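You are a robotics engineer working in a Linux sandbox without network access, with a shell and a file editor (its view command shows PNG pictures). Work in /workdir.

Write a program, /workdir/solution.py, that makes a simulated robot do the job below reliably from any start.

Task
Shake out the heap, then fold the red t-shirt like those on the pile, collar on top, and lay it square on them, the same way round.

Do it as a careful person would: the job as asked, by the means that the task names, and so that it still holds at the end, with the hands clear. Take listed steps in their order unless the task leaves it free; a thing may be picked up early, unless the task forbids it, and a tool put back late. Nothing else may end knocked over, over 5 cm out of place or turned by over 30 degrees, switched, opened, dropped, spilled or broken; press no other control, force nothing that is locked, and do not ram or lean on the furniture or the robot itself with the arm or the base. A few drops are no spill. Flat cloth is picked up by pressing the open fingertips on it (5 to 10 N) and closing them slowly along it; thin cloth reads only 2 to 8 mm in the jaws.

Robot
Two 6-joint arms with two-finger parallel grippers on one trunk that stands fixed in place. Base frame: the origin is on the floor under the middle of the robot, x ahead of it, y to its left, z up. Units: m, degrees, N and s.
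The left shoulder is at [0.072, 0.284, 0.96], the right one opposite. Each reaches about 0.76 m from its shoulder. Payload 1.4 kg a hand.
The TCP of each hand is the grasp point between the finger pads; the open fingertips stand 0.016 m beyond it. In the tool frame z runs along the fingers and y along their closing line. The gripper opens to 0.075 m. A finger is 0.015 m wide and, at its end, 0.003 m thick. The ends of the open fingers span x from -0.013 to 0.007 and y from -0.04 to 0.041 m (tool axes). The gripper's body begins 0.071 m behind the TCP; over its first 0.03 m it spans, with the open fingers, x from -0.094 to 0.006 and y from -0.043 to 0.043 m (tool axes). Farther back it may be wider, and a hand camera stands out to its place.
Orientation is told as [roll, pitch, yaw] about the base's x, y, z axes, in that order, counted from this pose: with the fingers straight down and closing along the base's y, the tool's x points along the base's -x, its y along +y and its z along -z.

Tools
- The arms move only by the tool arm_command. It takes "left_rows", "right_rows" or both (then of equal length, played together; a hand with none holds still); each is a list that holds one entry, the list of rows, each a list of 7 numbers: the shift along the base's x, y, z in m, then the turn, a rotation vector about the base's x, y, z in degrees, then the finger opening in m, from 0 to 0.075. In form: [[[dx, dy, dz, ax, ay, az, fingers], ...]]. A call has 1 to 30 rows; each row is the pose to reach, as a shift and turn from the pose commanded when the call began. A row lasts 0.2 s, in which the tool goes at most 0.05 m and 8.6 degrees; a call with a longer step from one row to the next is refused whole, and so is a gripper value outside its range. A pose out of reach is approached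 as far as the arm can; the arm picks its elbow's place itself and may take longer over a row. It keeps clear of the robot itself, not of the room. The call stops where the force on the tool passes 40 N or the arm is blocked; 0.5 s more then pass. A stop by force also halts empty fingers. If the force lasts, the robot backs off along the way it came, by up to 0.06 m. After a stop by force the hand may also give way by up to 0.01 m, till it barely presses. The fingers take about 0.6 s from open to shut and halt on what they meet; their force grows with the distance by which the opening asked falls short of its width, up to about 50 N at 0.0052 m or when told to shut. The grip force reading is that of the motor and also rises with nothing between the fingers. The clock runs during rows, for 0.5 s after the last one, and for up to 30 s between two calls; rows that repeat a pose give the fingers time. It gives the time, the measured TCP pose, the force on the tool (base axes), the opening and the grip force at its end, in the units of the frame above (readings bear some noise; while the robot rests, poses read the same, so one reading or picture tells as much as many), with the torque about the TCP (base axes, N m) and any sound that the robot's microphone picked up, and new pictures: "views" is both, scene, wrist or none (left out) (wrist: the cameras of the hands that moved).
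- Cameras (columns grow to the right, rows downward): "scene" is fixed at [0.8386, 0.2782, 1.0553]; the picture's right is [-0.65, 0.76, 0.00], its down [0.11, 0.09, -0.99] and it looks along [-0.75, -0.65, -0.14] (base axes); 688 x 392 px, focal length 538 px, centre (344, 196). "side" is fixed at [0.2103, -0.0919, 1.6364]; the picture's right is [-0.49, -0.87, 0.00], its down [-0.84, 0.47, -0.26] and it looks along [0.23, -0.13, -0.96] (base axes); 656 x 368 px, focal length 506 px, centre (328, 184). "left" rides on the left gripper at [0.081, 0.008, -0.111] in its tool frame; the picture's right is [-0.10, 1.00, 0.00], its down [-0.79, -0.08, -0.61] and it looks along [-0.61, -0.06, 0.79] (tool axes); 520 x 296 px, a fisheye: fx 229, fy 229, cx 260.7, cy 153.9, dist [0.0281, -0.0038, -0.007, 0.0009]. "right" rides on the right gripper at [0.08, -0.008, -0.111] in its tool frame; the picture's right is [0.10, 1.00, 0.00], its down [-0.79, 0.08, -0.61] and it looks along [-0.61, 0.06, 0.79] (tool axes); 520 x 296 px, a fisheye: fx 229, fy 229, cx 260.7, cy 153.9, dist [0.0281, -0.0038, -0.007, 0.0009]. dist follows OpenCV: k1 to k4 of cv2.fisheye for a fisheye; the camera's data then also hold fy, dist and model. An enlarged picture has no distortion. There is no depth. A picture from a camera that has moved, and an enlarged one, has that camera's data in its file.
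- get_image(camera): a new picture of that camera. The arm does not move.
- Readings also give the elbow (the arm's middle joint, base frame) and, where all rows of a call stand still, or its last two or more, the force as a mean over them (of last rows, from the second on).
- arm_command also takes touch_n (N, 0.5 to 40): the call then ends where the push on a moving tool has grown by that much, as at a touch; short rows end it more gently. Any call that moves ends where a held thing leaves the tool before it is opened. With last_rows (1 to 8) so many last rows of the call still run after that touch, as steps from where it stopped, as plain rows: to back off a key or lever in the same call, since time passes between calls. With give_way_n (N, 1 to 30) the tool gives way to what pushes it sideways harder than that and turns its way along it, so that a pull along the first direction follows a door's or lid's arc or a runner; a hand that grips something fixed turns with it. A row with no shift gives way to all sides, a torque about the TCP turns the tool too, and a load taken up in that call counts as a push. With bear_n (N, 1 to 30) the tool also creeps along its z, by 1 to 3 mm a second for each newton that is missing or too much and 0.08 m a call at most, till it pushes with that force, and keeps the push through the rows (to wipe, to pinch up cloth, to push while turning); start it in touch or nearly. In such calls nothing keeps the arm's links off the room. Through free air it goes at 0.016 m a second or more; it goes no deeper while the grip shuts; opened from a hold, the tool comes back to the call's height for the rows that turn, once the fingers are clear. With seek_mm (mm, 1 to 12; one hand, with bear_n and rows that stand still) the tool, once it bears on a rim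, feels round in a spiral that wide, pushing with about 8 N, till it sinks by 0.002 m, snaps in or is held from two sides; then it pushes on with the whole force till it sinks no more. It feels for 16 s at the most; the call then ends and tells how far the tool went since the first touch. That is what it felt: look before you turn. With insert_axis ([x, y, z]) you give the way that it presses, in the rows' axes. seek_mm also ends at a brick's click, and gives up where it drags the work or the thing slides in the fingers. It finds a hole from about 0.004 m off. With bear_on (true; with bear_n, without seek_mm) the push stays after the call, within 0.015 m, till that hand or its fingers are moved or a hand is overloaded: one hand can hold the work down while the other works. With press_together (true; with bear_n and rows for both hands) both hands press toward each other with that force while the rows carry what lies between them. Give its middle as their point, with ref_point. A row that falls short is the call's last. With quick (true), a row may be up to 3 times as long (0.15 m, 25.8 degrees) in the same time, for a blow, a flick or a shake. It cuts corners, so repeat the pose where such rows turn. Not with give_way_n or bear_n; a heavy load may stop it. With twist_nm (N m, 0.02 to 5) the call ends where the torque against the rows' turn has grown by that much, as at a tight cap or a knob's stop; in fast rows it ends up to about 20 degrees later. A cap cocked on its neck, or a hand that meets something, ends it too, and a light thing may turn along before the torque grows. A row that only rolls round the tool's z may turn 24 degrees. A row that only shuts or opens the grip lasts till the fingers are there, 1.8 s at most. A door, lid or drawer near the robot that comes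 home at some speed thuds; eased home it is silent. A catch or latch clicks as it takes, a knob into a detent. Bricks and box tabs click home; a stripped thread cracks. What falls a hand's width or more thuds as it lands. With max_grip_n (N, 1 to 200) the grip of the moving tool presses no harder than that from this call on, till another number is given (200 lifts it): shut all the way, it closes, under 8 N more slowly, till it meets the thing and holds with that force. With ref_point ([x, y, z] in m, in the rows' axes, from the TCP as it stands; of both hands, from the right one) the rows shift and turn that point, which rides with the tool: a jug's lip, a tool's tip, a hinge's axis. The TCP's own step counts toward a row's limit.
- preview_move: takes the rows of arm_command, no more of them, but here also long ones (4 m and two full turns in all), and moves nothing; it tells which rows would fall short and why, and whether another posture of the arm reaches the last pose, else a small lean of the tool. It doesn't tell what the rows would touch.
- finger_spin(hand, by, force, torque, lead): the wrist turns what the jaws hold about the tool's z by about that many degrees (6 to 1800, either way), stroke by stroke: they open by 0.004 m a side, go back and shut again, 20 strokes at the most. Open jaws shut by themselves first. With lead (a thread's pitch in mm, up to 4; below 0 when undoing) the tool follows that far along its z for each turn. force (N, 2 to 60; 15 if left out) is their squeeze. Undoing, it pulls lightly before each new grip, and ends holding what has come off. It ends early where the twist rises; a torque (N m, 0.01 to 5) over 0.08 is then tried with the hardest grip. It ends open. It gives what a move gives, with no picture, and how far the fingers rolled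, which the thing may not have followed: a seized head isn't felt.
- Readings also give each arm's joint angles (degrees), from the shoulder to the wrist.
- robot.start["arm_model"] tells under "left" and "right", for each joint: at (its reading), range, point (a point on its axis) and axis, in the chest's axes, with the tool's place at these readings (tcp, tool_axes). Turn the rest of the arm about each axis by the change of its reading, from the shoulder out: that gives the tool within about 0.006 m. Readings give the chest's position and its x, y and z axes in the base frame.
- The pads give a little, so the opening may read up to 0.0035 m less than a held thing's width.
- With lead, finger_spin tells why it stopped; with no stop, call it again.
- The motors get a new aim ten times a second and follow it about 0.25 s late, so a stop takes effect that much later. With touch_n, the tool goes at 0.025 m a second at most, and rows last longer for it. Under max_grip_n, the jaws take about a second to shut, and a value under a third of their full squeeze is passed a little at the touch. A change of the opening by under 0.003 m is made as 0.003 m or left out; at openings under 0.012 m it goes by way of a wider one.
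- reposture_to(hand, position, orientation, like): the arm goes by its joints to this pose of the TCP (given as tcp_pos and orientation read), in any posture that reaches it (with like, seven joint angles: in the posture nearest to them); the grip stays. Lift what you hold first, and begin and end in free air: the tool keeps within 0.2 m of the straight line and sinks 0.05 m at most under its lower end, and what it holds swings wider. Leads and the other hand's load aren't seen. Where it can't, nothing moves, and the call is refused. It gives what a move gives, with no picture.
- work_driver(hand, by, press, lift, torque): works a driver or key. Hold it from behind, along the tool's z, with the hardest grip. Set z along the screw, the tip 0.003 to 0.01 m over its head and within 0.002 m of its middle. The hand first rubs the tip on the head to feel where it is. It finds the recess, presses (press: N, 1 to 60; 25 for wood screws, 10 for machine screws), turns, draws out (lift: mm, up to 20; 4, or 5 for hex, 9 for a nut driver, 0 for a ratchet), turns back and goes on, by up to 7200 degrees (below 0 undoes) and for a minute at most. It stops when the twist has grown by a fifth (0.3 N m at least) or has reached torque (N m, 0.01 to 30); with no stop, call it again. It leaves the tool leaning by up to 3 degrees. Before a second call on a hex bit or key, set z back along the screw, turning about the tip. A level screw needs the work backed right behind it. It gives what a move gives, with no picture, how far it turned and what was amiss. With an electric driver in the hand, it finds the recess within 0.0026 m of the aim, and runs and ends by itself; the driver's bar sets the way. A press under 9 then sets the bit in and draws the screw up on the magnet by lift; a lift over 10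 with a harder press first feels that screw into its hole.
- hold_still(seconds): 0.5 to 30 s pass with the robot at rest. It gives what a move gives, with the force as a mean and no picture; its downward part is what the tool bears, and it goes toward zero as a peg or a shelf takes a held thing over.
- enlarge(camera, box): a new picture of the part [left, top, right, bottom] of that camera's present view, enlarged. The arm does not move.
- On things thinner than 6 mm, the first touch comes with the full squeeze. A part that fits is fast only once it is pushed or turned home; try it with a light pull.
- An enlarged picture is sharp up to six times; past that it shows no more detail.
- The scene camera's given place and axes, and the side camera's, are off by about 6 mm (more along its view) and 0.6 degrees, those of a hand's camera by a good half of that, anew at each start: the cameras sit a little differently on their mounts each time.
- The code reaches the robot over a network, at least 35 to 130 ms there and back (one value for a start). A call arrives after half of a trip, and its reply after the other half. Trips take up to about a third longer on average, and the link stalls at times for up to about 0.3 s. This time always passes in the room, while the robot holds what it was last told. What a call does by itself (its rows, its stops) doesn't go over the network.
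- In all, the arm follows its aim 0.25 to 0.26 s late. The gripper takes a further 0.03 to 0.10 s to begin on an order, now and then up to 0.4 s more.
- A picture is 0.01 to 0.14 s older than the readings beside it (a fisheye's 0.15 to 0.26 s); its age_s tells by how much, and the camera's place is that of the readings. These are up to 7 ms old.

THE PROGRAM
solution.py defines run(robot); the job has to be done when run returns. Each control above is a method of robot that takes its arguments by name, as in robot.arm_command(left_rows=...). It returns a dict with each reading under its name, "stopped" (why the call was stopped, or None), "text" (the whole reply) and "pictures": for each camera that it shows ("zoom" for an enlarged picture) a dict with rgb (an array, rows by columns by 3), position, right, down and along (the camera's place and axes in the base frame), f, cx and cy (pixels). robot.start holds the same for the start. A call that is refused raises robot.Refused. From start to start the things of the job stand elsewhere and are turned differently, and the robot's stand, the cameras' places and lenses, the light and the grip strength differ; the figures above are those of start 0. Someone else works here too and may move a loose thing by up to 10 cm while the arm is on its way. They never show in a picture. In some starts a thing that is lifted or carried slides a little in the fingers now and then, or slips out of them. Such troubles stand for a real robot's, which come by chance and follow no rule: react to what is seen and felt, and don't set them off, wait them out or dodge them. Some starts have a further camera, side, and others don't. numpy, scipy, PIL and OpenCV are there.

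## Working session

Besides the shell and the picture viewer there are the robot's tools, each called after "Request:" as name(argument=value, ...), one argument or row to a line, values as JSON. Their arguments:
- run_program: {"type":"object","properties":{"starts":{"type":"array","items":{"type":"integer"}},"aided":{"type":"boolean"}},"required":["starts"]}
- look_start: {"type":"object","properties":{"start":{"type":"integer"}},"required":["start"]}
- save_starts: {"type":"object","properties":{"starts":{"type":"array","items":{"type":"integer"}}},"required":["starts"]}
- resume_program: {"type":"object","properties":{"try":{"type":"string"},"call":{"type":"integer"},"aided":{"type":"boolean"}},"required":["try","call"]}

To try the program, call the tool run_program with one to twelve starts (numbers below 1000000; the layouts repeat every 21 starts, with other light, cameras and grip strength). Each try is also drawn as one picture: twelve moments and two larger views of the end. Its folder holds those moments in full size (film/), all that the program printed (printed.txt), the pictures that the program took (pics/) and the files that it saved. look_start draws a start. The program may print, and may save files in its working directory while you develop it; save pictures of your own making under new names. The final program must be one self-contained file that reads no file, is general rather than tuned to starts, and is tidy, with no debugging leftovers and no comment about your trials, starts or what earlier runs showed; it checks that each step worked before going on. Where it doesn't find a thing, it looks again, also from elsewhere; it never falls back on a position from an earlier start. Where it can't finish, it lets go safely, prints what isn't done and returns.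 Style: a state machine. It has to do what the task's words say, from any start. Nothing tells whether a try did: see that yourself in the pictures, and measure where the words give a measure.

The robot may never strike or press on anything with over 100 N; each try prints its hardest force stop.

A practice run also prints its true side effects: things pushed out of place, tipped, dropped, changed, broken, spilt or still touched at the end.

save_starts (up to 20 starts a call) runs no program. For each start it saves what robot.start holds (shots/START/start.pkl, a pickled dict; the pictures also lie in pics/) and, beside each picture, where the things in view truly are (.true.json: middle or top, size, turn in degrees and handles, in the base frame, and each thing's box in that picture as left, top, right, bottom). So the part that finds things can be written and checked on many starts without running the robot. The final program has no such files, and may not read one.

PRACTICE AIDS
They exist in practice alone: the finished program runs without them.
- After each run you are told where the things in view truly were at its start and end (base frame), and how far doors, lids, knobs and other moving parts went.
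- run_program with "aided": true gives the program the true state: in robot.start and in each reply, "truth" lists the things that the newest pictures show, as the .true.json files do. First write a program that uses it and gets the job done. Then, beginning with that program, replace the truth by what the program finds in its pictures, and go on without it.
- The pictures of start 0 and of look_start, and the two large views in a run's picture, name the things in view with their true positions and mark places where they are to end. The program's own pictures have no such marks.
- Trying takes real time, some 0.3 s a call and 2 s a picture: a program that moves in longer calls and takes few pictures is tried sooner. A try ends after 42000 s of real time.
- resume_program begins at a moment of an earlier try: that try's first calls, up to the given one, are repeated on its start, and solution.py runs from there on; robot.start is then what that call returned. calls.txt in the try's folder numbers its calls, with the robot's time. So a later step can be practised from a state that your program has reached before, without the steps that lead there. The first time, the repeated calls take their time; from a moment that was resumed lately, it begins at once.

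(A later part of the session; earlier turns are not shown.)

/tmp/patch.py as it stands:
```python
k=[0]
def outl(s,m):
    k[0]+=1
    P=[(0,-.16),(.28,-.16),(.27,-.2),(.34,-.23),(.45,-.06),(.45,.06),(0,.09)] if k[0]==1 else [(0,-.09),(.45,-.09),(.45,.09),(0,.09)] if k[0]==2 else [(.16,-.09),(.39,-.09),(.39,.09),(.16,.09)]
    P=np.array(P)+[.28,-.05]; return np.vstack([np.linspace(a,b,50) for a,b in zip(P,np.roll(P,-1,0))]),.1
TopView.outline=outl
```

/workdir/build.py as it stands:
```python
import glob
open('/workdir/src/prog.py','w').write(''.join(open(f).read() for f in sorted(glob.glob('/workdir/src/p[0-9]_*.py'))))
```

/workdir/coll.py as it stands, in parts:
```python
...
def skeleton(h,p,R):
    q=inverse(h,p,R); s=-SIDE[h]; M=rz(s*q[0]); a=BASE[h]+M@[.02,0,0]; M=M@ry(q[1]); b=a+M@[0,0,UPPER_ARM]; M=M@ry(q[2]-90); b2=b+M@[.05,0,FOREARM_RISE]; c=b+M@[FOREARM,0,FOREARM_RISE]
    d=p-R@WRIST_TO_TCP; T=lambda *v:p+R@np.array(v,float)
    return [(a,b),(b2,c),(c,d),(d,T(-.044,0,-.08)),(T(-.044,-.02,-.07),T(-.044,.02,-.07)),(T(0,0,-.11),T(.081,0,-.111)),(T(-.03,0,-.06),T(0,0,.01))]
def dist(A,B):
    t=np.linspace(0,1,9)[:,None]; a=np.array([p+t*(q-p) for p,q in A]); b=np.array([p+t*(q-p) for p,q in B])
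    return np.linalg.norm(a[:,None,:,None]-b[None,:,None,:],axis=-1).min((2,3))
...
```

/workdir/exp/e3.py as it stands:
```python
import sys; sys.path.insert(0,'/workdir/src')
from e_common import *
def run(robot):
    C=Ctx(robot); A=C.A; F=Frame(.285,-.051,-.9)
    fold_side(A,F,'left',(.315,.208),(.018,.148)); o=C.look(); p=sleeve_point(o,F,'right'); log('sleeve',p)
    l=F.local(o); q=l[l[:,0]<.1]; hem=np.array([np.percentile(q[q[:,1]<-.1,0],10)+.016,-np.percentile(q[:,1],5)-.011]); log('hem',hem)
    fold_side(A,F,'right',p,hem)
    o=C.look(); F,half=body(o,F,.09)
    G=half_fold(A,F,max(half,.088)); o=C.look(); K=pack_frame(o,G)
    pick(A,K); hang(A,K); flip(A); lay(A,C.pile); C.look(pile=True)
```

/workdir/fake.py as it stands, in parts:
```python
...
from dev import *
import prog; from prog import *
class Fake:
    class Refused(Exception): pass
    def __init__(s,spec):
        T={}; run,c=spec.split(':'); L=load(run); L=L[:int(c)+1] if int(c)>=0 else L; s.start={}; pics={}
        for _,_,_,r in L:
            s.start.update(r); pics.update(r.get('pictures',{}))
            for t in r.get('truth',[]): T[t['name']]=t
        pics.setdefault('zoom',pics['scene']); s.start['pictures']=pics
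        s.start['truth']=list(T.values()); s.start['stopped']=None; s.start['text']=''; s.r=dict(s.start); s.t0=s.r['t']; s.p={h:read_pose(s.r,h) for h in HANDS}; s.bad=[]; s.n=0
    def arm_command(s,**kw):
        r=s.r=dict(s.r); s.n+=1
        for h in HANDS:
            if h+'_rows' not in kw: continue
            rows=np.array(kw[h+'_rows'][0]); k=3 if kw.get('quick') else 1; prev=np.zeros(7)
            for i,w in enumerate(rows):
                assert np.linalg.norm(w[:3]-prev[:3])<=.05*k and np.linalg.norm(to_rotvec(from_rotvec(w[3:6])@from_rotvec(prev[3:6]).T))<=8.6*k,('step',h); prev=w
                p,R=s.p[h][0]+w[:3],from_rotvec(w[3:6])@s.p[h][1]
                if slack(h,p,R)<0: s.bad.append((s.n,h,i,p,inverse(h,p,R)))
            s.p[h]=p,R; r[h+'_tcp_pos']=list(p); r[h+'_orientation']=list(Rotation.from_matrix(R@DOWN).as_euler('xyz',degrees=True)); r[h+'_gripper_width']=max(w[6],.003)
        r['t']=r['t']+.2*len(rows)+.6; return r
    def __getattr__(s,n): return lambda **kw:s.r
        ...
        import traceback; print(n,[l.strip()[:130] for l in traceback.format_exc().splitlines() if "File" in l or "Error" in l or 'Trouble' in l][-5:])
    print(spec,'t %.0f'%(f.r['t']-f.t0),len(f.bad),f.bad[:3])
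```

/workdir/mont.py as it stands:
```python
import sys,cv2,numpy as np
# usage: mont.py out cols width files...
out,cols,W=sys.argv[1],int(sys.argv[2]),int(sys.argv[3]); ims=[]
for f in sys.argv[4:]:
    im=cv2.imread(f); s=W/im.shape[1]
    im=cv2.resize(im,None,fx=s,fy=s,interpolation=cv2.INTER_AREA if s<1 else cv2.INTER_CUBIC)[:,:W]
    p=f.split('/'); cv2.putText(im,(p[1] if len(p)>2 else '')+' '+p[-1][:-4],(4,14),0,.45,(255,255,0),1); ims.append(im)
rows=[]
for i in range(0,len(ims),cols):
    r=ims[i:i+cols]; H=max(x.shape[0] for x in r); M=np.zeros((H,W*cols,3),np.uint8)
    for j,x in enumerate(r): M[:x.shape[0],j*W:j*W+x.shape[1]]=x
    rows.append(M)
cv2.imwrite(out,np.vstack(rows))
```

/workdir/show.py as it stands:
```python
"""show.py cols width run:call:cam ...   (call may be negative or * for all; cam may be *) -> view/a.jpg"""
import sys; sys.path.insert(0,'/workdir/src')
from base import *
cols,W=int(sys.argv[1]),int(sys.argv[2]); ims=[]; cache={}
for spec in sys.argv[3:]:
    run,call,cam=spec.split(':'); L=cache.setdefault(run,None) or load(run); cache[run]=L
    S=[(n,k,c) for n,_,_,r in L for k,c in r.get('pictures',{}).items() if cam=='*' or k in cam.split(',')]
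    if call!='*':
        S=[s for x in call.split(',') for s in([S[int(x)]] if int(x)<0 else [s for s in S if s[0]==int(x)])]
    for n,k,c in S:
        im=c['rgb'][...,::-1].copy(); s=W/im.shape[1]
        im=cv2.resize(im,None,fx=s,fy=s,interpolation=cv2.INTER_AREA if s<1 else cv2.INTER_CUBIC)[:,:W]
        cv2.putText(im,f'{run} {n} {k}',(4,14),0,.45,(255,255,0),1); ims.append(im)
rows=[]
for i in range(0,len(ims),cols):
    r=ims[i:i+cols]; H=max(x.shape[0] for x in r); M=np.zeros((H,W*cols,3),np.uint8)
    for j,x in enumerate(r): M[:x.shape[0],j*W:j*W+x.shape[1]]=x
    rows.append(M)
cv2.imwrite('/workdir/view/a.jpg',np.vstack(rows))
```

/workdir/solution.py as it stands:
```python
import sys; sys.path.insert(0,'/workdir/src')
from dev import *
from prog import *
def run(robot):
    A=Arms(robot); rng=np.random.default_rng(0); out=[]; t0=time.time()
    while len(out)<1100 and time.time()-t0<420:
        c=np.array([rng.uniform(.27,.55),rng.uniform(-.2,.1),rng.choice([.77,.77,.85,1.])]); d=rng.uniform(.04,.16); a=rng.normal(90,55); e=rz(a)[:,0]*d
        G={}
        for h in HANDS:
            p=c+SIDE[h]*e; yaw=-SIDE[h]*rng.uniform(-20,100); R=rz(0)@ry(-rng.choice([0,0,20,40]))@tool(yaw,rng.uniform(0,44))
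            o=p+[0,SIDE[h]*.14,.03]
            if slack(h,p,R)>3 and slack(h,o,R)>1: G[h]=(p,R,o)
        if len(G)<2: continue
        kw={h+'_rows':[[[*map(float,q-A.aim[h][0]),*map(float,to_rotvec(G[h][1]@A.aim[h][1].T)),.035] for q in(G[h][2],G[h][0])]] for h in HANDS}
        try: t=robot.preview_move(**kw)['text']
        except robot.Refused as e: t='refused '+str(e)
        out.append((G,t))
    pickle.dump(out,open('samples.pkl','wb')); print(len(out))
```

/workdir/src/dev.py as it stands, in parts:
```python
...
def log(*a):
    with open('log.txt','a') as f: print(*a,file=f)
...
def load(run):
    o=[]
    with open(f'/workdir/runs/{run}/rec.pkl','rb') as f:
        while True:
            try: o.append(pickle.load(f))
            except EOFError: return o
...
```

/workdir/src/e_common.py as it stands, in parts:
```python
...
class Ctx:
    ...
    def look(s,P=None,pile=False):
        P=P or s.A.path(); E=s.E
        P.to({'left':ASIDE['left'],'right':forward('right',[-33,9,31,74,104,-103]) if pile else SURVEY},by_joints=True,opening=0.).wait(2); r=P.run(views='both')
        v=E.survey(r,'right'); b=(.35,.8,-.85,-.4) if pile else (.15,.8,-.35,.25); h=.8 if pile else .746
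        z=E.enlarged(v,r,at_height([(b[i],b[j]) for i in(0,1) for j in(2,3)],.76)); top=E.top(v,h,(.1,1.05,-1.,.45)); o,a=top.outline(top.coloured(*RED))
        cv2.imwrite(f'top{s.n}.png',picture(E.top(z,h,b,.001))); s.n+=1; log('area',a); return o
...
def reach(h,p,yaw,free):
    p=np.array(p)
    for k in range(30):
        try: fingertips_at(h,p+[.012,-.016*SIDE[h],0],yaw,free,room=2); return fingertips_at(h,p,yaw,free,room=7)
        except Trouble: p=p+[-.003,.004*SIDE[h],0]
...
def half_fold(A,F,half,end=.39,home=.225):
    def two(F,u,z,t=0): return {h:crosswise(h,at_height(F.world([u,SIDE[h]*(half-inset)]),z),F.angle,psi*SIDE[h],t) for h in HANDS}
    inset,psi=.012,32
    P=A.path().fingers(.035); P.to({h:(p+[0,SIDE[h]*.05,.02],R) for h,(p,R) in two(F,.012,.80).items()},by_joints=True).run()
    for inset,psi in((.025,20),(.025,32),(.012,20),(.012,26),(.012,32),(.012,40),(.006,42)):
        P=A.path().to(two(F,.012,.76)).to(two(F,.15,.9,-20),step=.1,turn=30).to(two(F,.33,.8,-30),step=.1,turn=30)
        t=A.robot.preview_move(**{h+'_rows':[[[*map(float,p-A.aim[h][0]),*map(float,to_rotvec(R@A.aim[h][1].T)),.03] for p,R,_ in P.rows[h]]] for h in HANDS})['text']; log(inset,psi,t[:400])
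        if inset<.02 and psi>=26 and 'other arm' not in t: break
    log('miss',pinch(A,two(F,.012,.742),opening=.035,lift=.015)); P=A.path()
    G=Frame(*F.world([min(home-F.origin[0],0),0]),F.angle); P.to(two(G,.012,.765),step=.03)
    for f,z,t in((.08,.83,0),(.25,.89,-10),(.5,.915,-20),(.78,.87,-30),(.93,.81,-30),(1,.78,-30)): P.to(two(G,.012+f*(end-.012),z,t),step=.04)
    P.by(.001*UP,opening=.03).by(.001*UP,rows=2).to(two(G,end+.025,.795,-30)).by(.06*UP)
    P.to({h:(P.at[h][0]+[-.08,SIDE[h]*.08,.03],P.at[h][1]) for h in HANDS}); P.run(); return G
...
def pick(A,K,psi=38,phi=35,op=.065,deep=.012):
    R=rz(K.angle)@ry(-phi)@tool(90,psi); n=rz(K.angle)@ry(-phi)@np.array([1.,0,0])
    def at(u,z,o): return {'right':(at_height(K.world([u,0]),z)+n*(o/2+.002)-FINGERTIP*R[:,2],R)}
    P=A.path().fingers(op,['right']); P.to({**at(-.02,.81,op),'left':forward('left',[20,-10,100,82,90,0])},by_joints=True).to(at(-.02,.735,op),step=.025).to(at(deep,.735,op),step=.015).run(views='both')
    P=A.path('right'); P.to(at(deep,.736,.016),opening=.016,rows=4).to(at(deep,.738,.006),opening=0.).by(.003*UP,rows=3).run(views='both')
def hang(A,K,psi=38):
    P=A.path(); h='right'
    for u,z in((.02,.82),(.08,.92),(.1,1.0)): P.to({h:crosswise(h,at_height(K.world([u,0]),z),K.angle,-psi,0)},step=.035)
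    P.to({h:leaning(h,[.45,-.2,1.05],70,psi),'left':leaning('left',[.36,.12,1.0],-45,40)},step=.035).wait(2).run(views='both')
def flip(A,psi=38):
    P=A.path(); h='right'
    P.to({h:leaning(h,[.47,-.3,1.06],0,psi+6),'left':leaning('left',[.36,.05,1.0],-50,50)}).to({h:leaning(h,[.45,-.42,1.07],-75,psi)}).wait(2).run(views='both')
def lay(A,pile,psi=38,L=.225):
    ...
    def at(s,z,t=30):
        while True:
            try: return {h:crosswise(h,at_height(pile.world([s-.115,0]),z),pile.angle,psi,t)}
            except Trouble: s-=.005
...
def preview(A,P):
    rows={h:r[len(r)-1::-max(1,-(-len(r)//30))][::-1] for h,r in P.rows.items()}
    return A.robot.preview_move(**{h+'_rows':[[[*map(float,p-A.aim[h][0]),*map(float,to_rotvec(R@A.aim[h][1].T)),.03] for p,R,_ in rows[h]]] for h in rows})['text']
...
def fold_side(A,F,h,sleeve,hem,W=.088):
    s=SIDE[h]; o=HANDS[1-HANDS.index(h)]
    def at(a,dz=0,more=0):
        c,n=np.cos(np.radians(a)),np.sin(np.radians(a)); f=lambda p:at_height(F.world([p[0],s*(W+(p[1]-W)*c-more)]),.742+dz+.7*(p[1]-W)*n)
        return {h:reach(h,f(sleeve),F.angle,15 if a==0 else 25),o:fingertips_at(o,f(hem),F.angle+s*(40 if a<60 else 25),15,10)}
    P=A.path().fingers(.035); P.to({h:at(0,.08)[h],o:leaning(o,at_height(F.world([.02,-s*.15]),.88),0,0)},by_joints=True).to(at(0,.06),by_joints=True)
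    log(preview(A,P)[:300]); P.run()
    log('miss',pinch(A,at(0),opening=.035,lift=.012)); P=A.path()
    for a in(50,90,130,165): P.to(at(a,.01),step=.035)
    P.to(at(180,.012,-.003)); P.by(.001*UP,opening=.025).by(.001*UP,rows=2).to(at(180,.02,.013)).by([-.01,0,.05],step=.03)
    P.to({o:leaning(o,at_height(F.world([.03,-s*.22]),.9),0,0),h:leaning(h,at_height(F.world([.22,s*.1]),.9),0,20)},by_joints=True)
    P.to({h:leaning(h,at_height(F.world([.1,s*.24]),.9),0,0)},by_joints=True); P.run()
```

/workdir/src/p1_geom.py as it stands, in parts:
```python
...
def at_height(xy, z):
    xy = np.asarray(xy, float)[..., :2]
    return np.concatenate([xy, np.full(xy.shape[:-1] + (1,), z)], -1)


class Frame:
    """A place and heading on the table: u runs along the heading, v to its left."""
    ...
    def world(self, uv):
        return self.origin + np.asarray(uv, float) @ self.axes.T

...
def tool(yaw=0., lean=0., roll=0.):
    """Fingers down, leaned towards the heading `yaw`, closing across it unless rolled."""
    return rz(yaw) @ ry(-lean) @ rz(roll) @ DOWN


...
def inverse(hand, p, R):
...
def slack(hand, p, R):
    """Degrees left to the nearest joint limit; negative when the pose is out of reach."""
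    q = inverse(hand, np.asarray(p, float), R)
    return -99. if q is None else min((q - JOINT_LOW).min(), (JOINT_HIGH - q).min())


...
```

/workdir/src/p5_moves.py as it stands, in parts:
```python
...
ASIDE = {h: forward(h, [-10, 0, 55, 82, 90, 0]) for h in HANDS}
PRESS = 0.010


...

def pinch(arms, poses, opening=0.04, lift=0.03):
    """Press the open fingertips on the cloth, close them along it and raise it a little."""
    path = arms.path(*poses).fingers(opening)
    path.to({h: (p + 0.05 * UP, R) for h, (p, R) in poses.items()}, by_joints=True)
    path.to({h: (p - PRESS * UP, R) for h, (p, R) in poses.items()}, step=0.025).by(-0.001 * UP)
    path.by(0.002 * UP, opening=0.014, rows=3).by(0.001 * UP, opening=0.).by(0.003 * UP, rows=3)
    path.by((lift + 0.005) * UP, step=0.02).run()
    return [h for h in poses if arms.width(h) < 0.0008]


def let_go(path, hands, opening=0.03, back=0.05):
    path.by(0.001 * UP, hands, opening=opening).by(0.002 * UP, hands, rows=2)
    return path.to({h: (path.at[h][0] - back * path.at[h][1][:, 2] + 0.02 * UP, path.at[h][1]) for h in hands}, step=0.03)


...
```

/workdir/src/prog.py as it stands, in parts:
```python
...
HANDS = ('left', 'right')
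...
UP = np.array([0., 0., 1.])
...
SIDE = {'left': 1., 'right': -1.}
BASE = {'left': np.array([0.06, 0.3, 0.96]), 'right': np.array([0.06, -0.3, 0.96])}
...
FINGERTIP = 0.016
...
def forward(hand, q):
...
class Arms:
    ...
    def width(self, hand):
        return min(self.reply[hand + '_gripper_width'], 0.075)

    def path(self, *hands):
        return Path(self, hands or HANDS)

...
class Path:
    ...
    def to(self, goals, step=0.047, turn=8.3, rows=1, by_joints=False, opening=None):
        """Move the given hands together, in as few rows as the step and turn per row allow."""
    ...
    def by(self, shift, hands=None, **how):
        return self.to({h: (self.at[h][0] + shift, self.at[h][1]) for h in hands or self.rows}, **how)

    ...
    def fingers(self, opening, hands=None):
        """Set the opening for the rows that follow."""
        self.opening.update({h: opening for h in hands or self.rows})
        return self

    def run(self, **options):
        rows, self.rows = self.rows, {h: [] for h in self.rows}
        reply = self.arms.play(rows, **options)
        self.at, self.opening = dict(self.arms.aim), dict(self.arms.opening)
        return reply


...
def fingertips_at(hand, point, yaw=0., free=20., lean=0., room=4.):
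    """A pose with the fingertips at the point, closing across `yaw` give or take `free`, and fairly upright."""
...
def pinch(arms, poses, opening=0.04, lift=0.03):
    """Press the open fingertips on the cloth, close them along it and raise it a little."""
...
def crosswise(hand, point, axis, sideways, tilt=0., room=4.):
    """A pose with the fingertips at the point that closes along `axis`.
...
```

```bash
cd /workdir && cat > /tmp/a.py <<'E'
import sys; sys.path.insert(0,'/workdir')
from coll import *
S=pickle.load(open('runs/014_start13/samples.pkl','rb')); X=[];Y=[];B=[];Z=[]
for G,t in S:
    for h in HANDS:
        l=[l for l in t.split('\n') if l.startswith(h)]
        if l and('row 1' in l[0] or 'other' in l[0]): continue
        k=skeleton(h,*G[h][:2]); B.append([[p+s*(q-p) for s in np.linspace(0,1,7)] for p,q in k[1:]]); Z.append(bool(l))
    if 'body' in t or 'row 1' in t: continue
    X.append(np.min([dist(*[skeleton(h,G[h][0]*(1-s)+G[h][2]*s,G[h][1]) for h in HANDS]) for s in(0,.15,.3,.5) if all(inverse(h,G[h][0]*(1-s)+G[h][2]*s,G[h][1]) is not None for h in HANDS)],0)); Y.append('other arm' in t)
X=np.array(X);Y=np.array(Y);B=np.array(B);Z=np.array(Z)
gap=lambda r:(X-r[:,None]-r[None,:]).min((1,2))
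f=lambda r:np.log1p(np.logaddexp(0,np.where(Y,1,-1)*gap(r)/.004)).sum()+(((r-.04)/.02)**2).sum()
rng=np.random.default_rng(0); r=min((minimize(f,rng.uniform(.02,.06,7),method='Nelder-Mead',options=dict(maxfev=1500)) for _ in range(10)),key=lambda o:o.fun).x; g=gap(r); print(r,((g<0)!=Y).sum(),np.sort(g[Y])[-6:],np.sort(g[~Y])[:6])
def gb(x):
    d=np.stack([np.maximum(B[...,0]-x[0],0),np.maximum(np.maximum(B[...,2]-x[1],x[2]-B[...,2]),0)],-1); return (np.linalg.norm(d,axis=-1)-x[3:][None,:,None]).min((1,2))
x0=np.r_[.15,.9,.82,r[1:]]
f=lambda x:np.log1p(np.logaddexp(0,np.where(Z,1,-1)*gb(x)/.004)).sum()+(((x-x0)/.02)**2).sum()
x=min((minimize(f,x0+rng.normal(0,.01,9),method='Nelder-Mead',options=dict(maxfev=1200)) for _ in range(4)),key=lambda o:o.fun).x; g=gb(x); print(x,Z.sum(),((g<0)!=Z).sum(),np.sort(g[Z])[-6:],np.sort(g[~Z])[:6])
E
python3 /tmp/a.py
```

```text
[0.06  0.047 0.061 0.025 0.008 0.012 0.014] 33 [0.005 0.011 0.015 0.016 0.018 0.034] [-0.081 -0.065 -0.038 -0.022 -0.02  -0.014]
[0.165 0.851 0.826 0.047 0.038 0.025 0.007 0.018 0.014] 36 9 [0.004 0.008 0.014 0.016 0.028 0.134] [-0.005 -0.001  0.     0.001  0.002  0.003]
```

```bash
cd /workdir && cat >> coll.py <<'E'
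RAD=np.array([0.06,0.047,0.061,0.025,0.008,0.012,0.014])
def arm_gap(G): return (dist(*[skeleton(h,*G[h][:2]) for h in HANDS])-RAD[:,None]-RAD[None,:]).min()
def body_gap(h,p,R):
    B=np.array([[a+s*(b-a) for s in np.linspace(0,1,7)] for a,b in skeleton(h,p,R)[1:]])
    d=np.stack([np.maximum(B[...,0]-.165,0),np.maximum(np.maximum(B[...,2]-.851,.826-B[...,2]),0)],-1); return (np.linalg.norm(d,axis=-1)-np.array([.047,.038,.025,.007,.018,.014])[:,None]).min()
E
sed -i 's/^if __name__==.__main__.:/if 0:/' coll.py
python3 - <<'E'
s=open('/workdir/fake.py').read()
s=s.replace("import prog; from prog import *","import prog; from prog import *\nsys.path.insert(0,'/workdir'); from coll import arm_gap,body_gap")
s=s.replace("r=s.r=dict(s.r); s.n+=1","r=s.r=dict(s.r); s.n+=1; seq={h:[s.p[h]]*31 for h in HANDS}")
s=s.replace("                if slack(h,p,R)<0:","                seq[h][i]=(p,R)\n                if slack(h,p,R)<0:")
s=s.replace("        r['t']=r['t']+","""        ok=[i for i in range(len(rows)) if all(inverse(h,*seq[h][i]) is not None for h in HANDS)]
        if ok:
            g=min((arm_gap({h:seq[h][i] for h in HANDS}),i) for i in ok); b=min((body_gap(h,*seq[h][i]),i,h) for i in ok for h in HANDS)
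            if g[0]<.025 or b[0]<.015: s.close.append(f'call {s.n} arm {g[0]:.3f}@{g[1]} body {b[0]:.3f}@{b[1]}{b[2][0]}')
        r['t']=r['t']+""")
s=s.replace("s.bad=[];","s.bad=[]; s.close=[];").replace("len(f.bad),f.bad[:3])","len(f.bad),f.bad[:3],f.close)")
open('/workdir/fake.py','w').write(s)
E
cp exp/e3.py solution.py; python3 fake.py 011_start13:11
cat > /tmp/a.py <<'E'
import sys; sys.path.insert(0,'/workdir')
from coll import *
from e_common import reach
for hx in(.22,.27,.32,.37):
  for y0 in(0,):
    L=reach('left',[hx+.31,y0-.03,.755],0,25); o=f'{hx} {L[0]}'
    for yaw,lean in((0,0),(25,10),(45,20),(60,30),(75,35),(90,30),(90,40)):
        R=tool(yaw,lean); p=np.array([hx+.018,y0+.028,.755])-FINGERTIP*R[:,2]
        o+=f' | {yaw},{lean}: '+(f"{arm_gap({'left':L,'right':(p,R)}):.3f} {body_gap('right',p,R):.3f}" if slack('right',p,R)>0 else '--')
    print(o)
for x in(.22,.25,.6):
  for v in(.065,.076):
    o=f'{x} {v}'
    for psi in(10,20,26,32,40):
        G={h:crosswise(h,[x,SIDE[h]*v,.745],0,psi*SIDE[h]) for h in HANDS}; o+=f" | {psi}: {arm_gap(G):.3f} {body_gap('left',*G['left']):.3f}"
    print(o)
E
python3 /tmp/a.py
```

```text
011_start13:11 t 89 0 [] ['call 1 arm 0.015@28 body 0.069@28r', 'call 2 arm 0.009@0 body 0.043@3r', 'call 3 arm -0.020@14 body 0.030@11r', 'call 5 arm -0.006@26 body 0.041@26l', 'call 6 arm -0.018@0 body 0.027@2l', 'call 7 arm -0.033@14 body 0.025@11l']
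0.22 [ 0.523 -0.03   0.77 ] | 0,0: -0.009 0.013 | 25,10: -0.001 -0.003 | 45,20: 0.038 -0.018 | 60,30: 0.076 -0.012 | 75,35: 0.093 0.021 | 90,30: 0.073 0.046 | 90,40: 0.107 0.046
0.27 [ 0.571 -0.03   0.768] | 0,0: -0.037 0.034 | 25,10: -0.011 0.016 | 45,20: 0.024 0.020 | 60,30: 0.060 0.038 | 75,35: 0.080 0.070 | 90,30: 0.056 0.096 | 90,40: 0.084 0.096
0.32 [ 0.619 -0.029  0.767] | 0,0: -0.062 0.079 | 25,10: -0.035 0.064 | 45,20: 0.009 0.070 | 60,30: 0.044 0.088 | 75,35: 0.053 0.120 | 90,30: 0.029 0.146 | 90,40: 0.054 0.146
0.37 [0.645 0.003 0.767] | 0,0: -0.058 0.127 | 25,10: -0.035 0.114 | 45,20: 0.004 0.120 | 60,30: 0.037 0.138 | 75,35: 0.048 0.169 | 90,30: 0.025 0.196 | 90,40: 0.045 0.193
0.22 0.065 | 10: -0.015 0.028 | 20: 0.050 0.028 | 26: 0.085 0.028 | 32: 0.107 0.028 | 40: 0.110 0.028
0.22 0.076 | 10: 0.007 0.028 | 20: 0.072 0.028 | 26: 0.107 0.028 | 32: 0.129 0.028 | 40: 0.132 0.028
0.25 0.065 | 10: -0.015 0.058 | 20: 0.050 0.058 | 26: 0.085 0.058 | 32: 0.107 0.058 | 40: 0.110 0.058
0.25 0.076 | 10: 0.007 0.058 | 20: 0.072 0.058 | 26: 0.107 0.058 | 32: 0.129 0.058 | 40: 0.132 0.058
0.6 0.065 | 10: -0.015 0.239 | 20: 0.050 0.250 | 26: 0.085 0.254 | 32: 0.107 0.256 | 40: 0.110 0.258
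0.6 0.076 | 10: 0.007 0.249 | 20: 0.072 0.257 | 26: 0.107 0.260 | 32: 0.129 0.261 | 40: 0.132 0.261
```

```bash
cd /workdir && python3 - <<'E'
s=open('src/e_common.py').read()
s=s.replace("o:fingertips_at(o,f(hem),F.angle+s*(40 if a<60 else 25),15,10)}","o:fingertips_at(o,f(hem),F.angle+s*(58+a/15),5,28+a/20)}")
i=s.index("    for inset,psi in("); j=s.index("    log('miss',pinch(A,two(F,.012,.742)")
s=s[:i]+s[j:]
s=s.replace("inset,psi=.012,32","inset,psi=.016,20")
s=s.replace("    log(preview(A,P)[:300]); P.run()\n","    P.run()\n")
open('src/e_common.py','w').write(s)
E
python3 fake.py 011_start13:11
```

```text
011_start13:11 t 92 0 [] ['call 6 arm 0.022@27 body 0.050@27l', 'call 7 arm 0.015@0 body 0.045@1l']
```

Request:
resume_program(
  try="011_start13",
  call=33,
  aided=true,
)

```text
start 13: the program crashed; ended at 160 s after 13 calls; force stops 1, the hardest at 40 N; side effects: kids tee is still touched; picture: runs/015_start13/film.png
truly, at the start (base frame, m): red t-shirt middle [0.356, -0.263, 0.774], its own corners (two of the hem, then the upper outer ends) [[0.29, -0.264, 0.742], [0.337, -0.267, 0.742], [0.385, -0.357, 0.741], [0.307, -0.19, 0.741]], the middle of its top edge [0.429, -0.263, 0.747], 19% lying open; cardboard flat middle [0.487, 0.104, 0.767], turned -97.0 degrees
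truly, at the end (base frame, m): red t-shirt middle [0.493, -0.056, 0.748], its own corners (two of the hem, then the upper outer ends) [[0.282, -0.051, 0.76], [0.282, -0.064, 0.767], [0.566, -0.044, 0.759], [0.6, -0.103, 0.75]], the middle of its top edge [0.691, -0.054, 0.742], 48% lying open
Traceback (most recent call last):
  File "solution.py", line 9, in run
    G=half_fold(A,F,max(half,.088)); o=C.look(); K=pack_frame(o,G)
  File "/workdir/src/e_common.py", line 34, in half_fold
    log('miss',pinch(A,two(F,.012,.742),opening=.035,lift=.015)); P=A.path()
               ~~~~~^^^^^^^^^^^^^^^^^^^^^^^^^^^^^^^^^^^^^^^^^^^
  File "/workdir/src/prog.py", line 606, in pinch
    path.by((lift + 0.005) * UP, step=0.02).run()
    ~~~~~~~~~~~~~~~~~~~~~~~~~~~~~~~~~~~~~~~~~~~^^
  File "/workdir/src/prog.py", line 245, in run
    reply = self.arms.play(rows, **options)
  File "/workdir/src/prog.py", line 190, in play
    raise Trouble(cut)
prog.Trouble: stopped in row 6 (right hand): the force on the tool passed its limit at 40 N (the readings are from after the stop); the commanded pose is now the measured one
```

```bash
cd /workdir; R=$(ls -d runs/*_start13 | tail -1); echo $R; cut -c1-260 $R/log.txt; rm -f view/a.jpg; python3 mont.py view/a.jpg 4 450 $R/top?.png
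```

```text
runs/015_start13
#1 t113.8 19s | l [0.594 0.153 0.824] F[-5  1 -1] w35.2 g0 | r [0.298 0.085 0.822] F[-1 -2  1] w35.2 g0 
#2 t117.5 75s | l [0.592 0.152 0.762] F[-6  1 -1] w2.4 g51 | r [0.3   0.087 0.764] F[ 1  1 -3] w3.2 g51 
miss []
#3 t124.5 140s | l [0.467 0.106 0.899] F[ 5 -3  0] w25.2 g0 | r [ 0.308 -0.269  0.9  ] F[-1  0  0] w25.2 g0 
#4 t125.7 3s | l [0.389 0.185 0.9  ] F[-1 -2  0] w25.2 g0 | r [ 0.308 -0.269  0.9  ] F[-1  0 -2] w25.2 g0 
#5 t130.9 12s | l [0.371 0.354 1.209] F[2 0 1] w0.0 g40 | r [ 0.311 -0.12   1.335] F[1 0 0] w0.0 g39 
     truth [[0.286, -0.03, 0.763], [0.275, -0.188, 0.751], [0.568, -0.25, 0.741], [0.606, -0.099, 0.754]] [0.697, -0.047, 0.742] 0.67 0.777
area 0.09922199999999999
sleeve [0.3   0.193]
hem [0.007 0.138]
#7 t137.9 15s | l [ 0.28  -0.182  0.821] F[-4  6  0] w35.2 g0 | r [ 0.577 -0.249  0.826] F[2 0 1] w35.2 g0 
#8 t142.0 58s | l [ 0.283 -0.185  0.765] F[-2  0 -2] w3.2 g14 | r [ 0.576 -0.248  0.771] F[-9  0 -1] w2.8 g51 
miss []
#9 t148.9 75s | l [0.312 0.168 0.899] F[-1  0 -2] w24.8 g0 | r [ 0.381 -0.293  0.9  ] F[0 1 0] w24.8 g0 
#10 t154.1 11s | l [0.373 0.355 1.206] F[ 0 -1 -2] w0.0 g39 | r [ 0.311 -0.12   1.332] F[ 0  0 -1] w0.0 g40 
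     truth [[0.284, -0.045, 0.76], [0.285, -0.066, 0.769], [0.566, -0.044, 0.759], [0.6, -0.103, 0.75]] [0.691, -0.054, 0.742] 0.48 0.782
area 0.068814
body [ 0.267 -0.045 -3.457  0.078]
#12 t158.0 8s | l [0.285 0.081 0.84 ] F[1 0 1] w35.2 g0 | r [ 0.274 -0.175  0.839] F[3 1 0] w35.2 g0 
#13 t159.9 11s | l [0.284 0.029 0.758] F[ 0  0 -1] w35.2 g0 | r [ 0.276 -0.123  0.758] F[-1 -1  2] w35.2 g0 stopped in row 6 (right hand): the force on the tool passed its limit at 40 N (the readings are from after the stop); the commanded pose is now the meas
```

View /workdir/view/a.jpg

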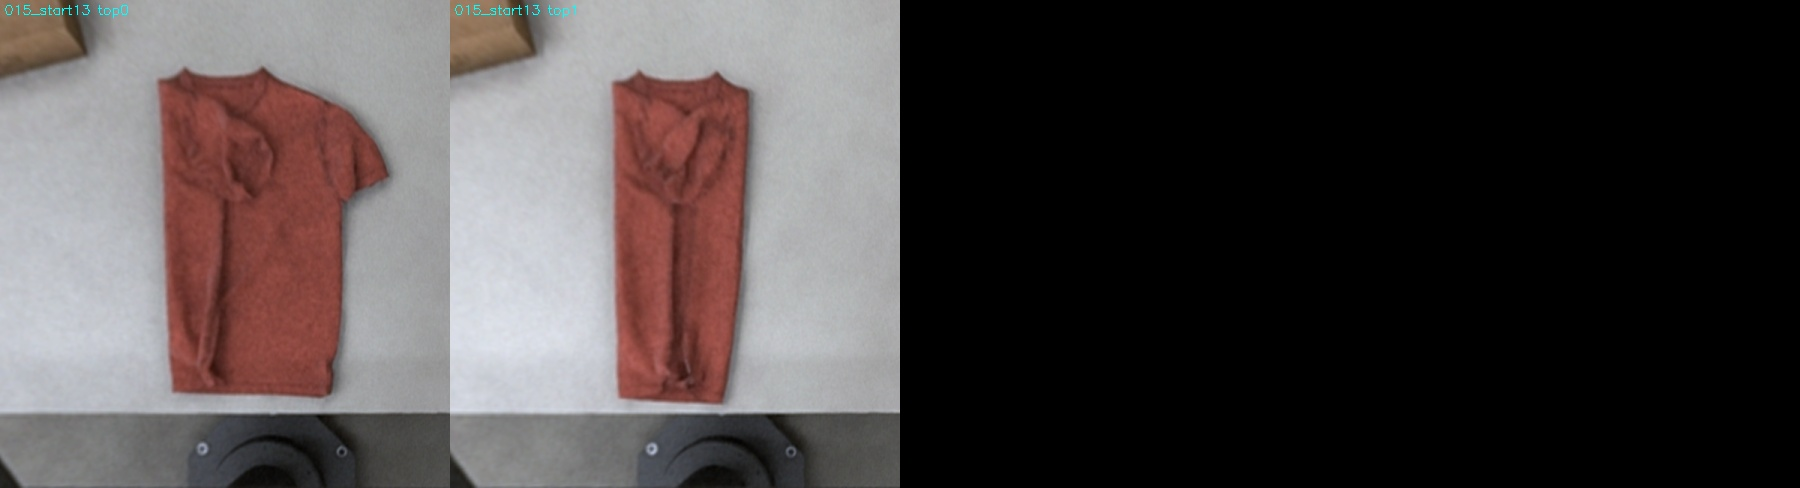

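```bash
cd /workdir
python3 - <<'E'
import sys; sys.path.insert(0,'src')
from dev import *
from prog import *
L=load('015_start13'); n,name,kw,r=L[-1]; print(np.array(kw['right_rows'][0])[:9]); print(r['text']); print(L[-2][3]['right_joint angles'])
print(open('runs/015_start13/printed.txt').read()[-300:])
E
```

```text
[[ 0.002  0.025 -0.013 -0.071  0.003  0.011  0.035]
 [ 0.     0.05  -0.028 -0.    -0.     0.     0.035]
 [ 0.     0.05  -0.048 -0.    -0.     0.     0.035]
 [ 0.     0.05  -0.068 -0.    -0.     0.     0.035]
 [ 0.     0.05  -0.088 -0.    -0.     0.     0.035]
 [ 0.     0.05  -0.089 -0.    -0.     0.     0.035]
 [ 0.     0.05  -0.088 -0.    -0.     0.     0.028]
 [ 0.     0.05  -0.088 -0.    -0.     0.     0.021]
 [ 0.     0.05  -0.087 -0.    -0.     0.     0.014]]
t: 159.9
left_tcp_pos: [0.2838, 0.0295, 0.7582]
left_orientation: [-0.3, -20.8, -93.5]
left_force: [-0.4, 0.1, -0.6]
left_wrist_torque: [0.02, -0.01, -0.02]
left_gripper_width: 0.0352
left_grip_force: 0.2
left_joint angles: [48.2, 30.0, 0.0, 122.0, 13.4, 75.2, -43.4]
left_elbow: [0.1609, 0.187, 1.1888]
right_tcp_pos: [0.2757, -0.1227, 0.7576]
right_orientation: [-0.7, -20.5, 87.2]
right_force: [-0.6, -0.9, 2.3]
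right_wrist_torque: [0.02, -0.03, -0.02]
right_gripper_width: 0.0352
right_grip_force: 0.0
right_joint angles: [37.0, 19.3, 0.0, 140.3, 6.5, 74.8, -48.2]
right_elbow: [0.145, -0.2359, 1.209]
left joints allow a turn about the tool's z of: [70.0, -170.0]
right joints allow a turn about the tool's z of: [180.0, -70.0]
chest position: [-0.0001, -0.0001, 0.96]
chest axes: [[1.0, 0.0, 0.0001], [0.0, 1.0, 0.0], [-0.0001, 0.0, 1.0]]
stops so far: 1, the hardest at 40 N
stopped in row 6 (right hand): the force on the tool passed its limit at 40 N (the readings are from after the stop); the commanded pose is now the measured one
[27.4, -1.2, 0.0, 139.1, 31.2, 73.1, -58.4]
, in run
    reply = self.arms.play(rows, **options)
  File "/workdir/src/prog.py", line 190, in play
    raise Trouble(cut)
prog.Trouble: stopped in row 6 (right hand): the force on the tool passed its limit at 40 N (the readings are from after the stop); the commanded pose is now the measured one
```

```bash
cd /workdir && python3 - <<'E'
s=open('src/p5_moves.py').read()
i=s.index("def pinch("); j=s.index("def let_go")
s=s[:i]+'''def press_depth(hand, p):
    """How far below the touch to aim for a light press: the farther out, the softer the arm."""
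    return np.interp(np.linalg.norm((p - BASE[hand])[:2]), [0.3, 0.5], [0.008, 0.011])


def touch_down(path, poses):
    """Come down from above, slowly at the last, until the fingertips press."""
    path.to({h: (p + 0.05 * UP, R) for h, (p, R) in poses.items()}, by_joints=True)
    path.to({h: (p + 0.012 * UP, R) for h, (p, R) in poses.items()}, step=0.02)
    return path.to({h: (p - press_depth(h, p) * UP, R) for h, (p, R) in poses.items()}, rows=3).by(-0.0005 * UP)


def pinch(arms, poses, opening=0.04, lift=0.03):
    """Press the open fingertips on the cloth, close them along it and raise it a little."""
    path = touch_down(arms.path(*poses).fingers(opening), poses)
    path.by(0.002 * UP, opening=0.014, rows=3).by(0.001 * UP, opening=0.).by(0.003 * UP, rows=3)
    path.by((lift + 0.005) * UP, step=0.02).run()
    return [h for h in poses if arms.width(h) < 0.0008]


'''+s[j:]
s=s.replace("PRESS = 0.010\n","")
open('src/p5_moves.py','w').write(s)
s=open('src/e_common.py').read()
s=s.replace("f=lambda p:at_height(F.world([p[0],s*(W+(p[1]-W)*c-more)]),.742+dz+.7*(p[1]-W)*n)","f=lambda p,W=W:at_height(F.world([p[0],s*(W+(p[1]-W)*c-more)]),.742+dz+.7*(p[1]-W)*n)")
s=s.replace("f(hem),F.angle+s*(58","f(hem,hem[1]-.05),F.angle+s*(58")
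s=s.replace(".to(at(-.02,.735,op),step=.025)",".to(at(-.02,.755,op),step=.02).to(at(-.02,.735,op),rows=3)")
open('src/e_common.py','w').write(s)
s=open('solution.py').read()
s=s.replace("max(half,.088)","max(half,.08)")
open('solution.py','w').write(s)
E
python3 build.py; python3 fake.py 011_start13:11
```

```text
011_start13:11 t 93 0 [] ['call 6 arm 0.022@27 body 0.050@27l', 'call 7 arm 0.015@0 body 0.045@1l']
```

Request:
resume_program(
  try="011_start13",
  call=33,
  aided=true,
)

```text
start 13: the program crashed; ended at 179 s after 17 calls; force stops 1, the hardest at 40 N; side effects: kids tee is still touched; picture: runs/016_start13/film.png
truly, at the start (base frame, m): red t-shirt middle [0.356, -0.263, 0.774], its own corners (two of the hem, then the upper outer ends) [[0.29, -0.264, 0.742], [0.337, -0.267, 0.742], [0.385, -0.357, 0.741], [0.307, -0.19, 0.741]], the middle of its top edge [0.429, -0.263, 0.747], 19% lying open; cardboard flat middle [0.487, 0.104, 0.767], turned -97.0 degrees
truly, at the end (base frame, m): red t-shirt middle [0.53, -0.058, 0.753], its own corners (two of the hem, then the upper outer ends) [[0.642, -0.051, 0.745], [0.618, -0.072, 0.745], [0.525, -0.051, 0.754], [0.54, -0.106, 0.757]], the middle of its top edge [0.642, -0.058, 0.742], 26% lying open
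Traceback (most recent call last):
  File "solution.py", line 10, in run
    pick(A,K); hang(A,K); flip(A); lay(A,C.pile); C.look(pile=True)
    ~~~~^^^^^
  File "/workdir/src/e_common.py", line 45, in pick
    P=A.path().fingers(op,['right']); P.to({**at(-.02,.81,op),'left':forward('left',[20,-10,100,82,90,0])},by_joints=True).to(at(-.02,.755,op),step=.02).to(at(-.02,.735,op),rows=3).to(at(deep,.735,op),step=.015).run(views='both')
                                      ~~~~~~~~~~~~~~~~~~~~~~~~~~~~~~~~~~~~~~~~~~~~~~~~~~~~~~~~~~~~~~~~~~~~~~~~~~~~~~~~~~~~~~~~~~~~~~~~~~~~~~~~~~~~~~~~~~~~~~~~~~~~~~~~~~~~~~~~~~~~~~~~~~~~~~~~~~~~~~~~~~~~~~~~~~~~~~~~~^^^^^^^^^^^^^^
  File "/workdir/src/prog.py", line 245, in run
    reply = self.arms.play(rows, **options)
  File "/workdir/src/prog.py", line 190, in play
    raise Trouble(cut)
prog.Trouble: stopped in row 22 (right hand): the force on the tool passed its limit at 40 N (the readings are from after the stop); the commanded pose is now the measured one
```

```bash
cd /workdir; R=$(ls -d runs/*_start13 | tail -1); echo $R; cut -c1-200 $R/log.txt | tail -n +9; rm -f view/a.jpg; python3 mont.py view/a.jpg 4 450 $R/top?.png
```

```text
runs/016_start13
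sleeve [0.299 0.193]
hem [0.005 0.138]
#7 t138.3 11s | l [ 0.278 -0.182  0.821] F[-4  8  0] w35.2 g0 | r [ 0.576 -0.248  0.827] F[6 1 1] w35.2 g0 
#8 t142.7 48s | l [ 0.281 -0.186  0.765] F[ 1 -7 -3] w2.4 g51 | r [ 0.575 -0.247  0.768] F[ 3  1 -3] w3.6 g6 
miss []
#9 t149.5 50s | l [0.312 0.168 0.899] F[ 0  0 -2] w24.4 g0 | r [ 0.381 -0.293  0.9  ] F[5 0 1] w24.4 g0 
#10 t155.0 10s | l [0.373 0.356 1.207] F[ 0 -1 -2] w0.0 g39 | r [ 0.309 -0.121  1.335] F[ 1 -1  1] w0.0 g40 
     truth [[0.28, -0.014, 0.76], [0.279, -0.067, 0.761], [0.568, -0.052, 0.756], [0.586, -0.104, 0.759]] [0.688, -0.054, 0.742] 0.49 0.776
area 0.07143
body [ 0.265 -0.046 -2.414  0.084]
#12 t158.8 5s | l [0.281 0.077 0.841] F[-1  2  1] w35.2 g0 | r [ 0.274 -0.171  0.84 ] F[1 2 0] w35.2 g0 
#13 t164.0 52s | l [0.277 0.029 0.772] F[ 0  0 -2] w3.2 g51 | r [ 0.271 -0.121  0.773] F[ 0  0 -2] w2.4 g15 
miss []
#14 t169.9 78s | l [0.542 0.096 0.898] F[ 7 -4  0] w30.0 g0 | r [ 0.536 -0.221  0.896] F[8 1 0] w29.6 g0 
#15 t173.5 8s | l [0.371 0.353 1.209] F[-1 -2 -3] w0.0 g36 | r [ 0.309 -0.121  1.333] F[ 0  0 -2] w0.0 g39 
     truth [[0.642, -0.051, 0.745], [0.618, -0.072, 0.745], [0.525, -0.051, 0.754], [0.54, -0.106, 0.757]] [0.642, -0.058, 0.742] 0.26 0.788
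area 0.035996
pack 0.20952004671757835 0.0012778107568223243 len 0.21593562913458542 wid 0.18181543850700382 0.18562033086816188
#17 t179.2 25s | l [0.255 0.228 1.039] F[0 2 0] w0.0 g36 | r [ 0.442 -0.06   0.774] F[ 1  1 -1] w64.8 g0 stopped in row 22 (right hand): the force on the tool passed its limit at 40 N (the readings ar
     truth [[0.642, -0.051, 0.745], [0.618, -0.072, 0.745], [0.525, -0.051, 0.754], [0.54, -0.106, 0.757]] [0.642, -0.058, 0.742] 0.26 0.788
```

View /workdir/view/a.jpg

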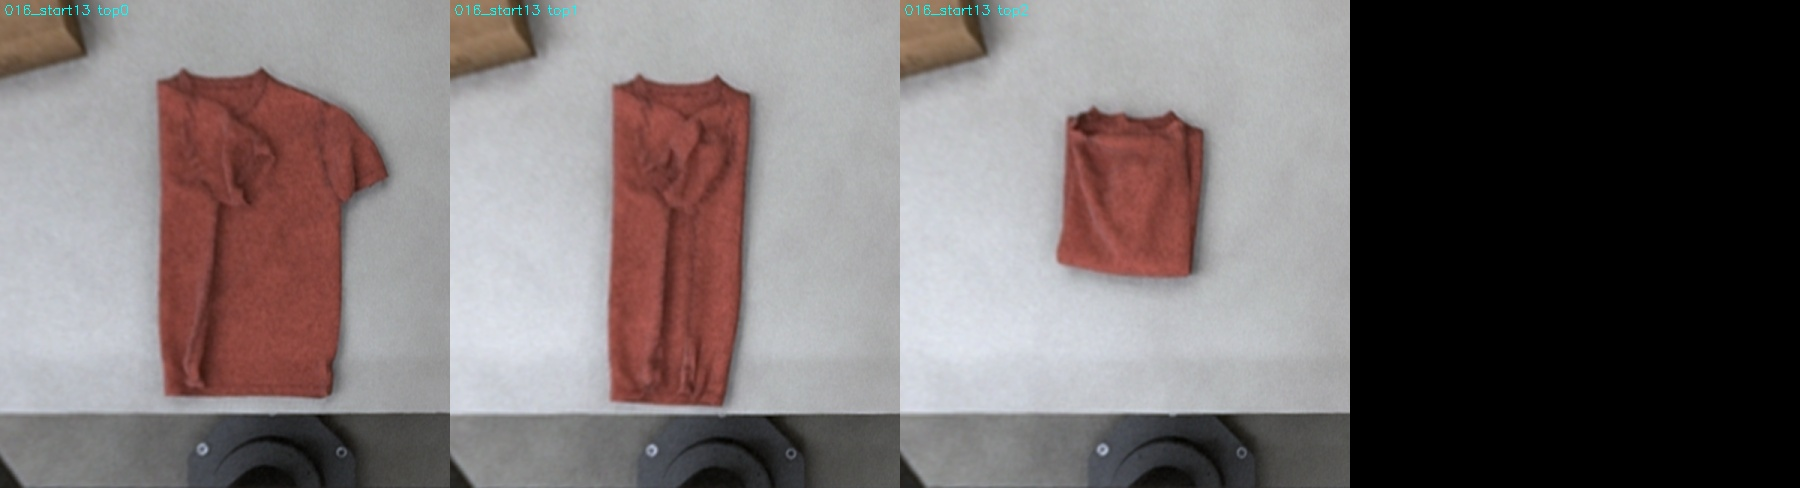

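```bash
cd /workdir && cp src/e_common.py exp/e_common_016.py
python3 - <<'E'
import sys; sys.path.insert(0,'src')
from dev import *
from prog import *
L=load('016_start13'); n,name,kw,r=L[-1]; p0=forward('right',[51,-8,50,82,105,-112])[0]; a=np.array(kw['right_rows'][0]); print(len(a)); print(a[16:,:3]+p0); print(r['right_joint angles'],r['right_orientation'])
E
tail -4 runs/016_start13/calls.txt; python3 show.py 2 700 016_start13:17:right,left
```

```text
22
[[ 0.435 -0.061  0.778]
 [ 0.435 -0.061  0.772]
 [ 0.435 -0.061  0.765]
 [ 0.446 -0.062  0.765]
 [ 0.456 -0.062  0.765]
 [ 0.467 -0.063  0.765]]
[29.9, 34.0, 0.0, 130.9, -31.0, 71.0, -62.2] [-39.1, -32.4, 112.0]
47 169.9 s arm_command
48 173.5 s arm_command
49 173.7 s enlarge
50 179.2 s arm_command
```

View /workdir/view/a.jpg

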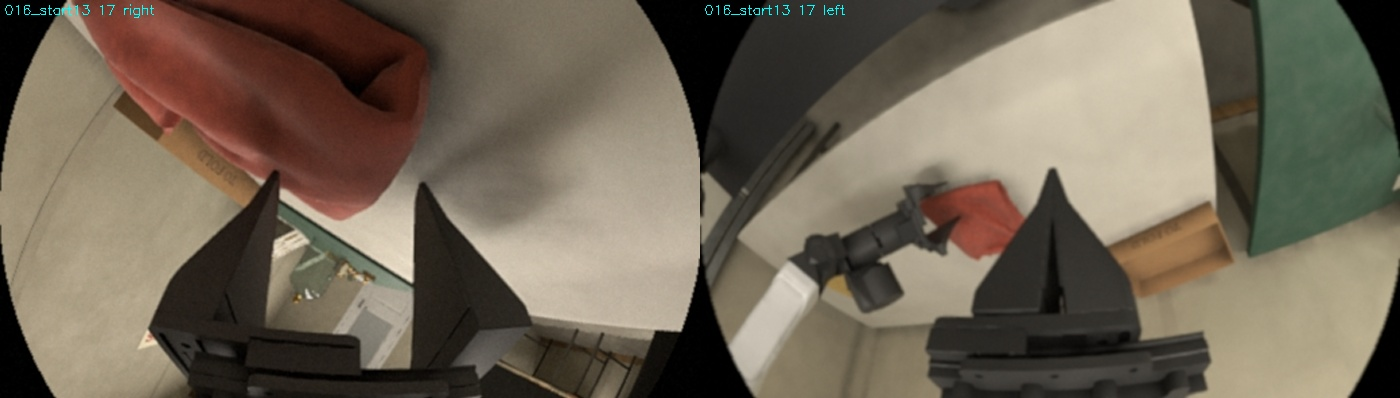

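```bash
cd /workdir && python3 - <<'E'
s=open('src/e_common.py').read()
s=s.replace(""".to(at(-.02,.755,op),step=.02).to(at(-.02,.735,op),rows=3).to(at(deep,.735,op),step=.015).run(views='both')""",""".to(at(deep-.012,.76,op),step=.02).to(at(deep,.744,op),rows=2).to(at(deep,.737,op),rows=2).run(views='both')""")
s=s.replace("{**at(-.02,.81,op)","{**at(-.03,.81,op)")
s=s.replace("P.to(at(deep,.736,.016),opening=.016,rows=4).to(at(deep,.738,.006),opening=0.)","P.to(at(deep,.739,.016),opening=.016,rows=4).to(at(deep,.74,.006),opening=0.)")
open('src/e_common.py','w').write(s)
E
cat > solution.py <<'E'
import sys; sys.path.insert(0,'/workdir/src')
from e_common import *
def run(robot):
    if 'right_tcp_pos' not in robot.start: robot.start.update(load('016_start13')[15][3])
    C=Ctx(robot); A=C.A; K=Frame(.433,-.058,-3.5)
    pick(A,K); hang(A,K); flip(A); lay(A,C.pile); C.look(pile=True)
E
python3 fake.py 016_start13:15; grep -E "pack|body" runs/016_start13/log.txt
```

```text
016_start13:15 t 31 0 [] []
body [ 0.265 -0.046 -2.414  0.084]
pack 0.20952004671757835 0.0012778107568223243 len 0.21593562913458542 wid 0.18181543850700382 0.18562033086816188
```

Request:
resume_program(
  try="016_start13",
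  call=48,
  aided=true,
)

```text
start 13: the program ran to its end; ended at 206 s after 10 calls; force stops 0; side effects: none; picture: runs/017_start13/film.png
truly, at the start (base frame, m): red t-shirt middle [0.356, -0.263, 0.774], its own corners (two of the hem, then the upper outer ends) [[0.29, -0.264, 0.742], [0.337, -0.267, 0.742], [0.385, -0.357, 0.741], [0.307, -0.19, 0.741]], the middle of its top edge [0.429, -0.263, 0.747], 19% lying open; cardboard flat middle [0.487, 0.104, 0.767], turned -97.0 degrees
truly, at the end (base frame, m): red t-shirt middle [0.567, -0.622, 0.8], its own corners (two of the hem, then the upper outer ends) [[0.612, -0.601, 0.783], [0.582, -0.603, 0.796], [0.59, -0.625, 0.811], [0.635, -0.559, 0.782]], the middle of its top edge [0.669, -0.548, 0.773], 29% lying open
```

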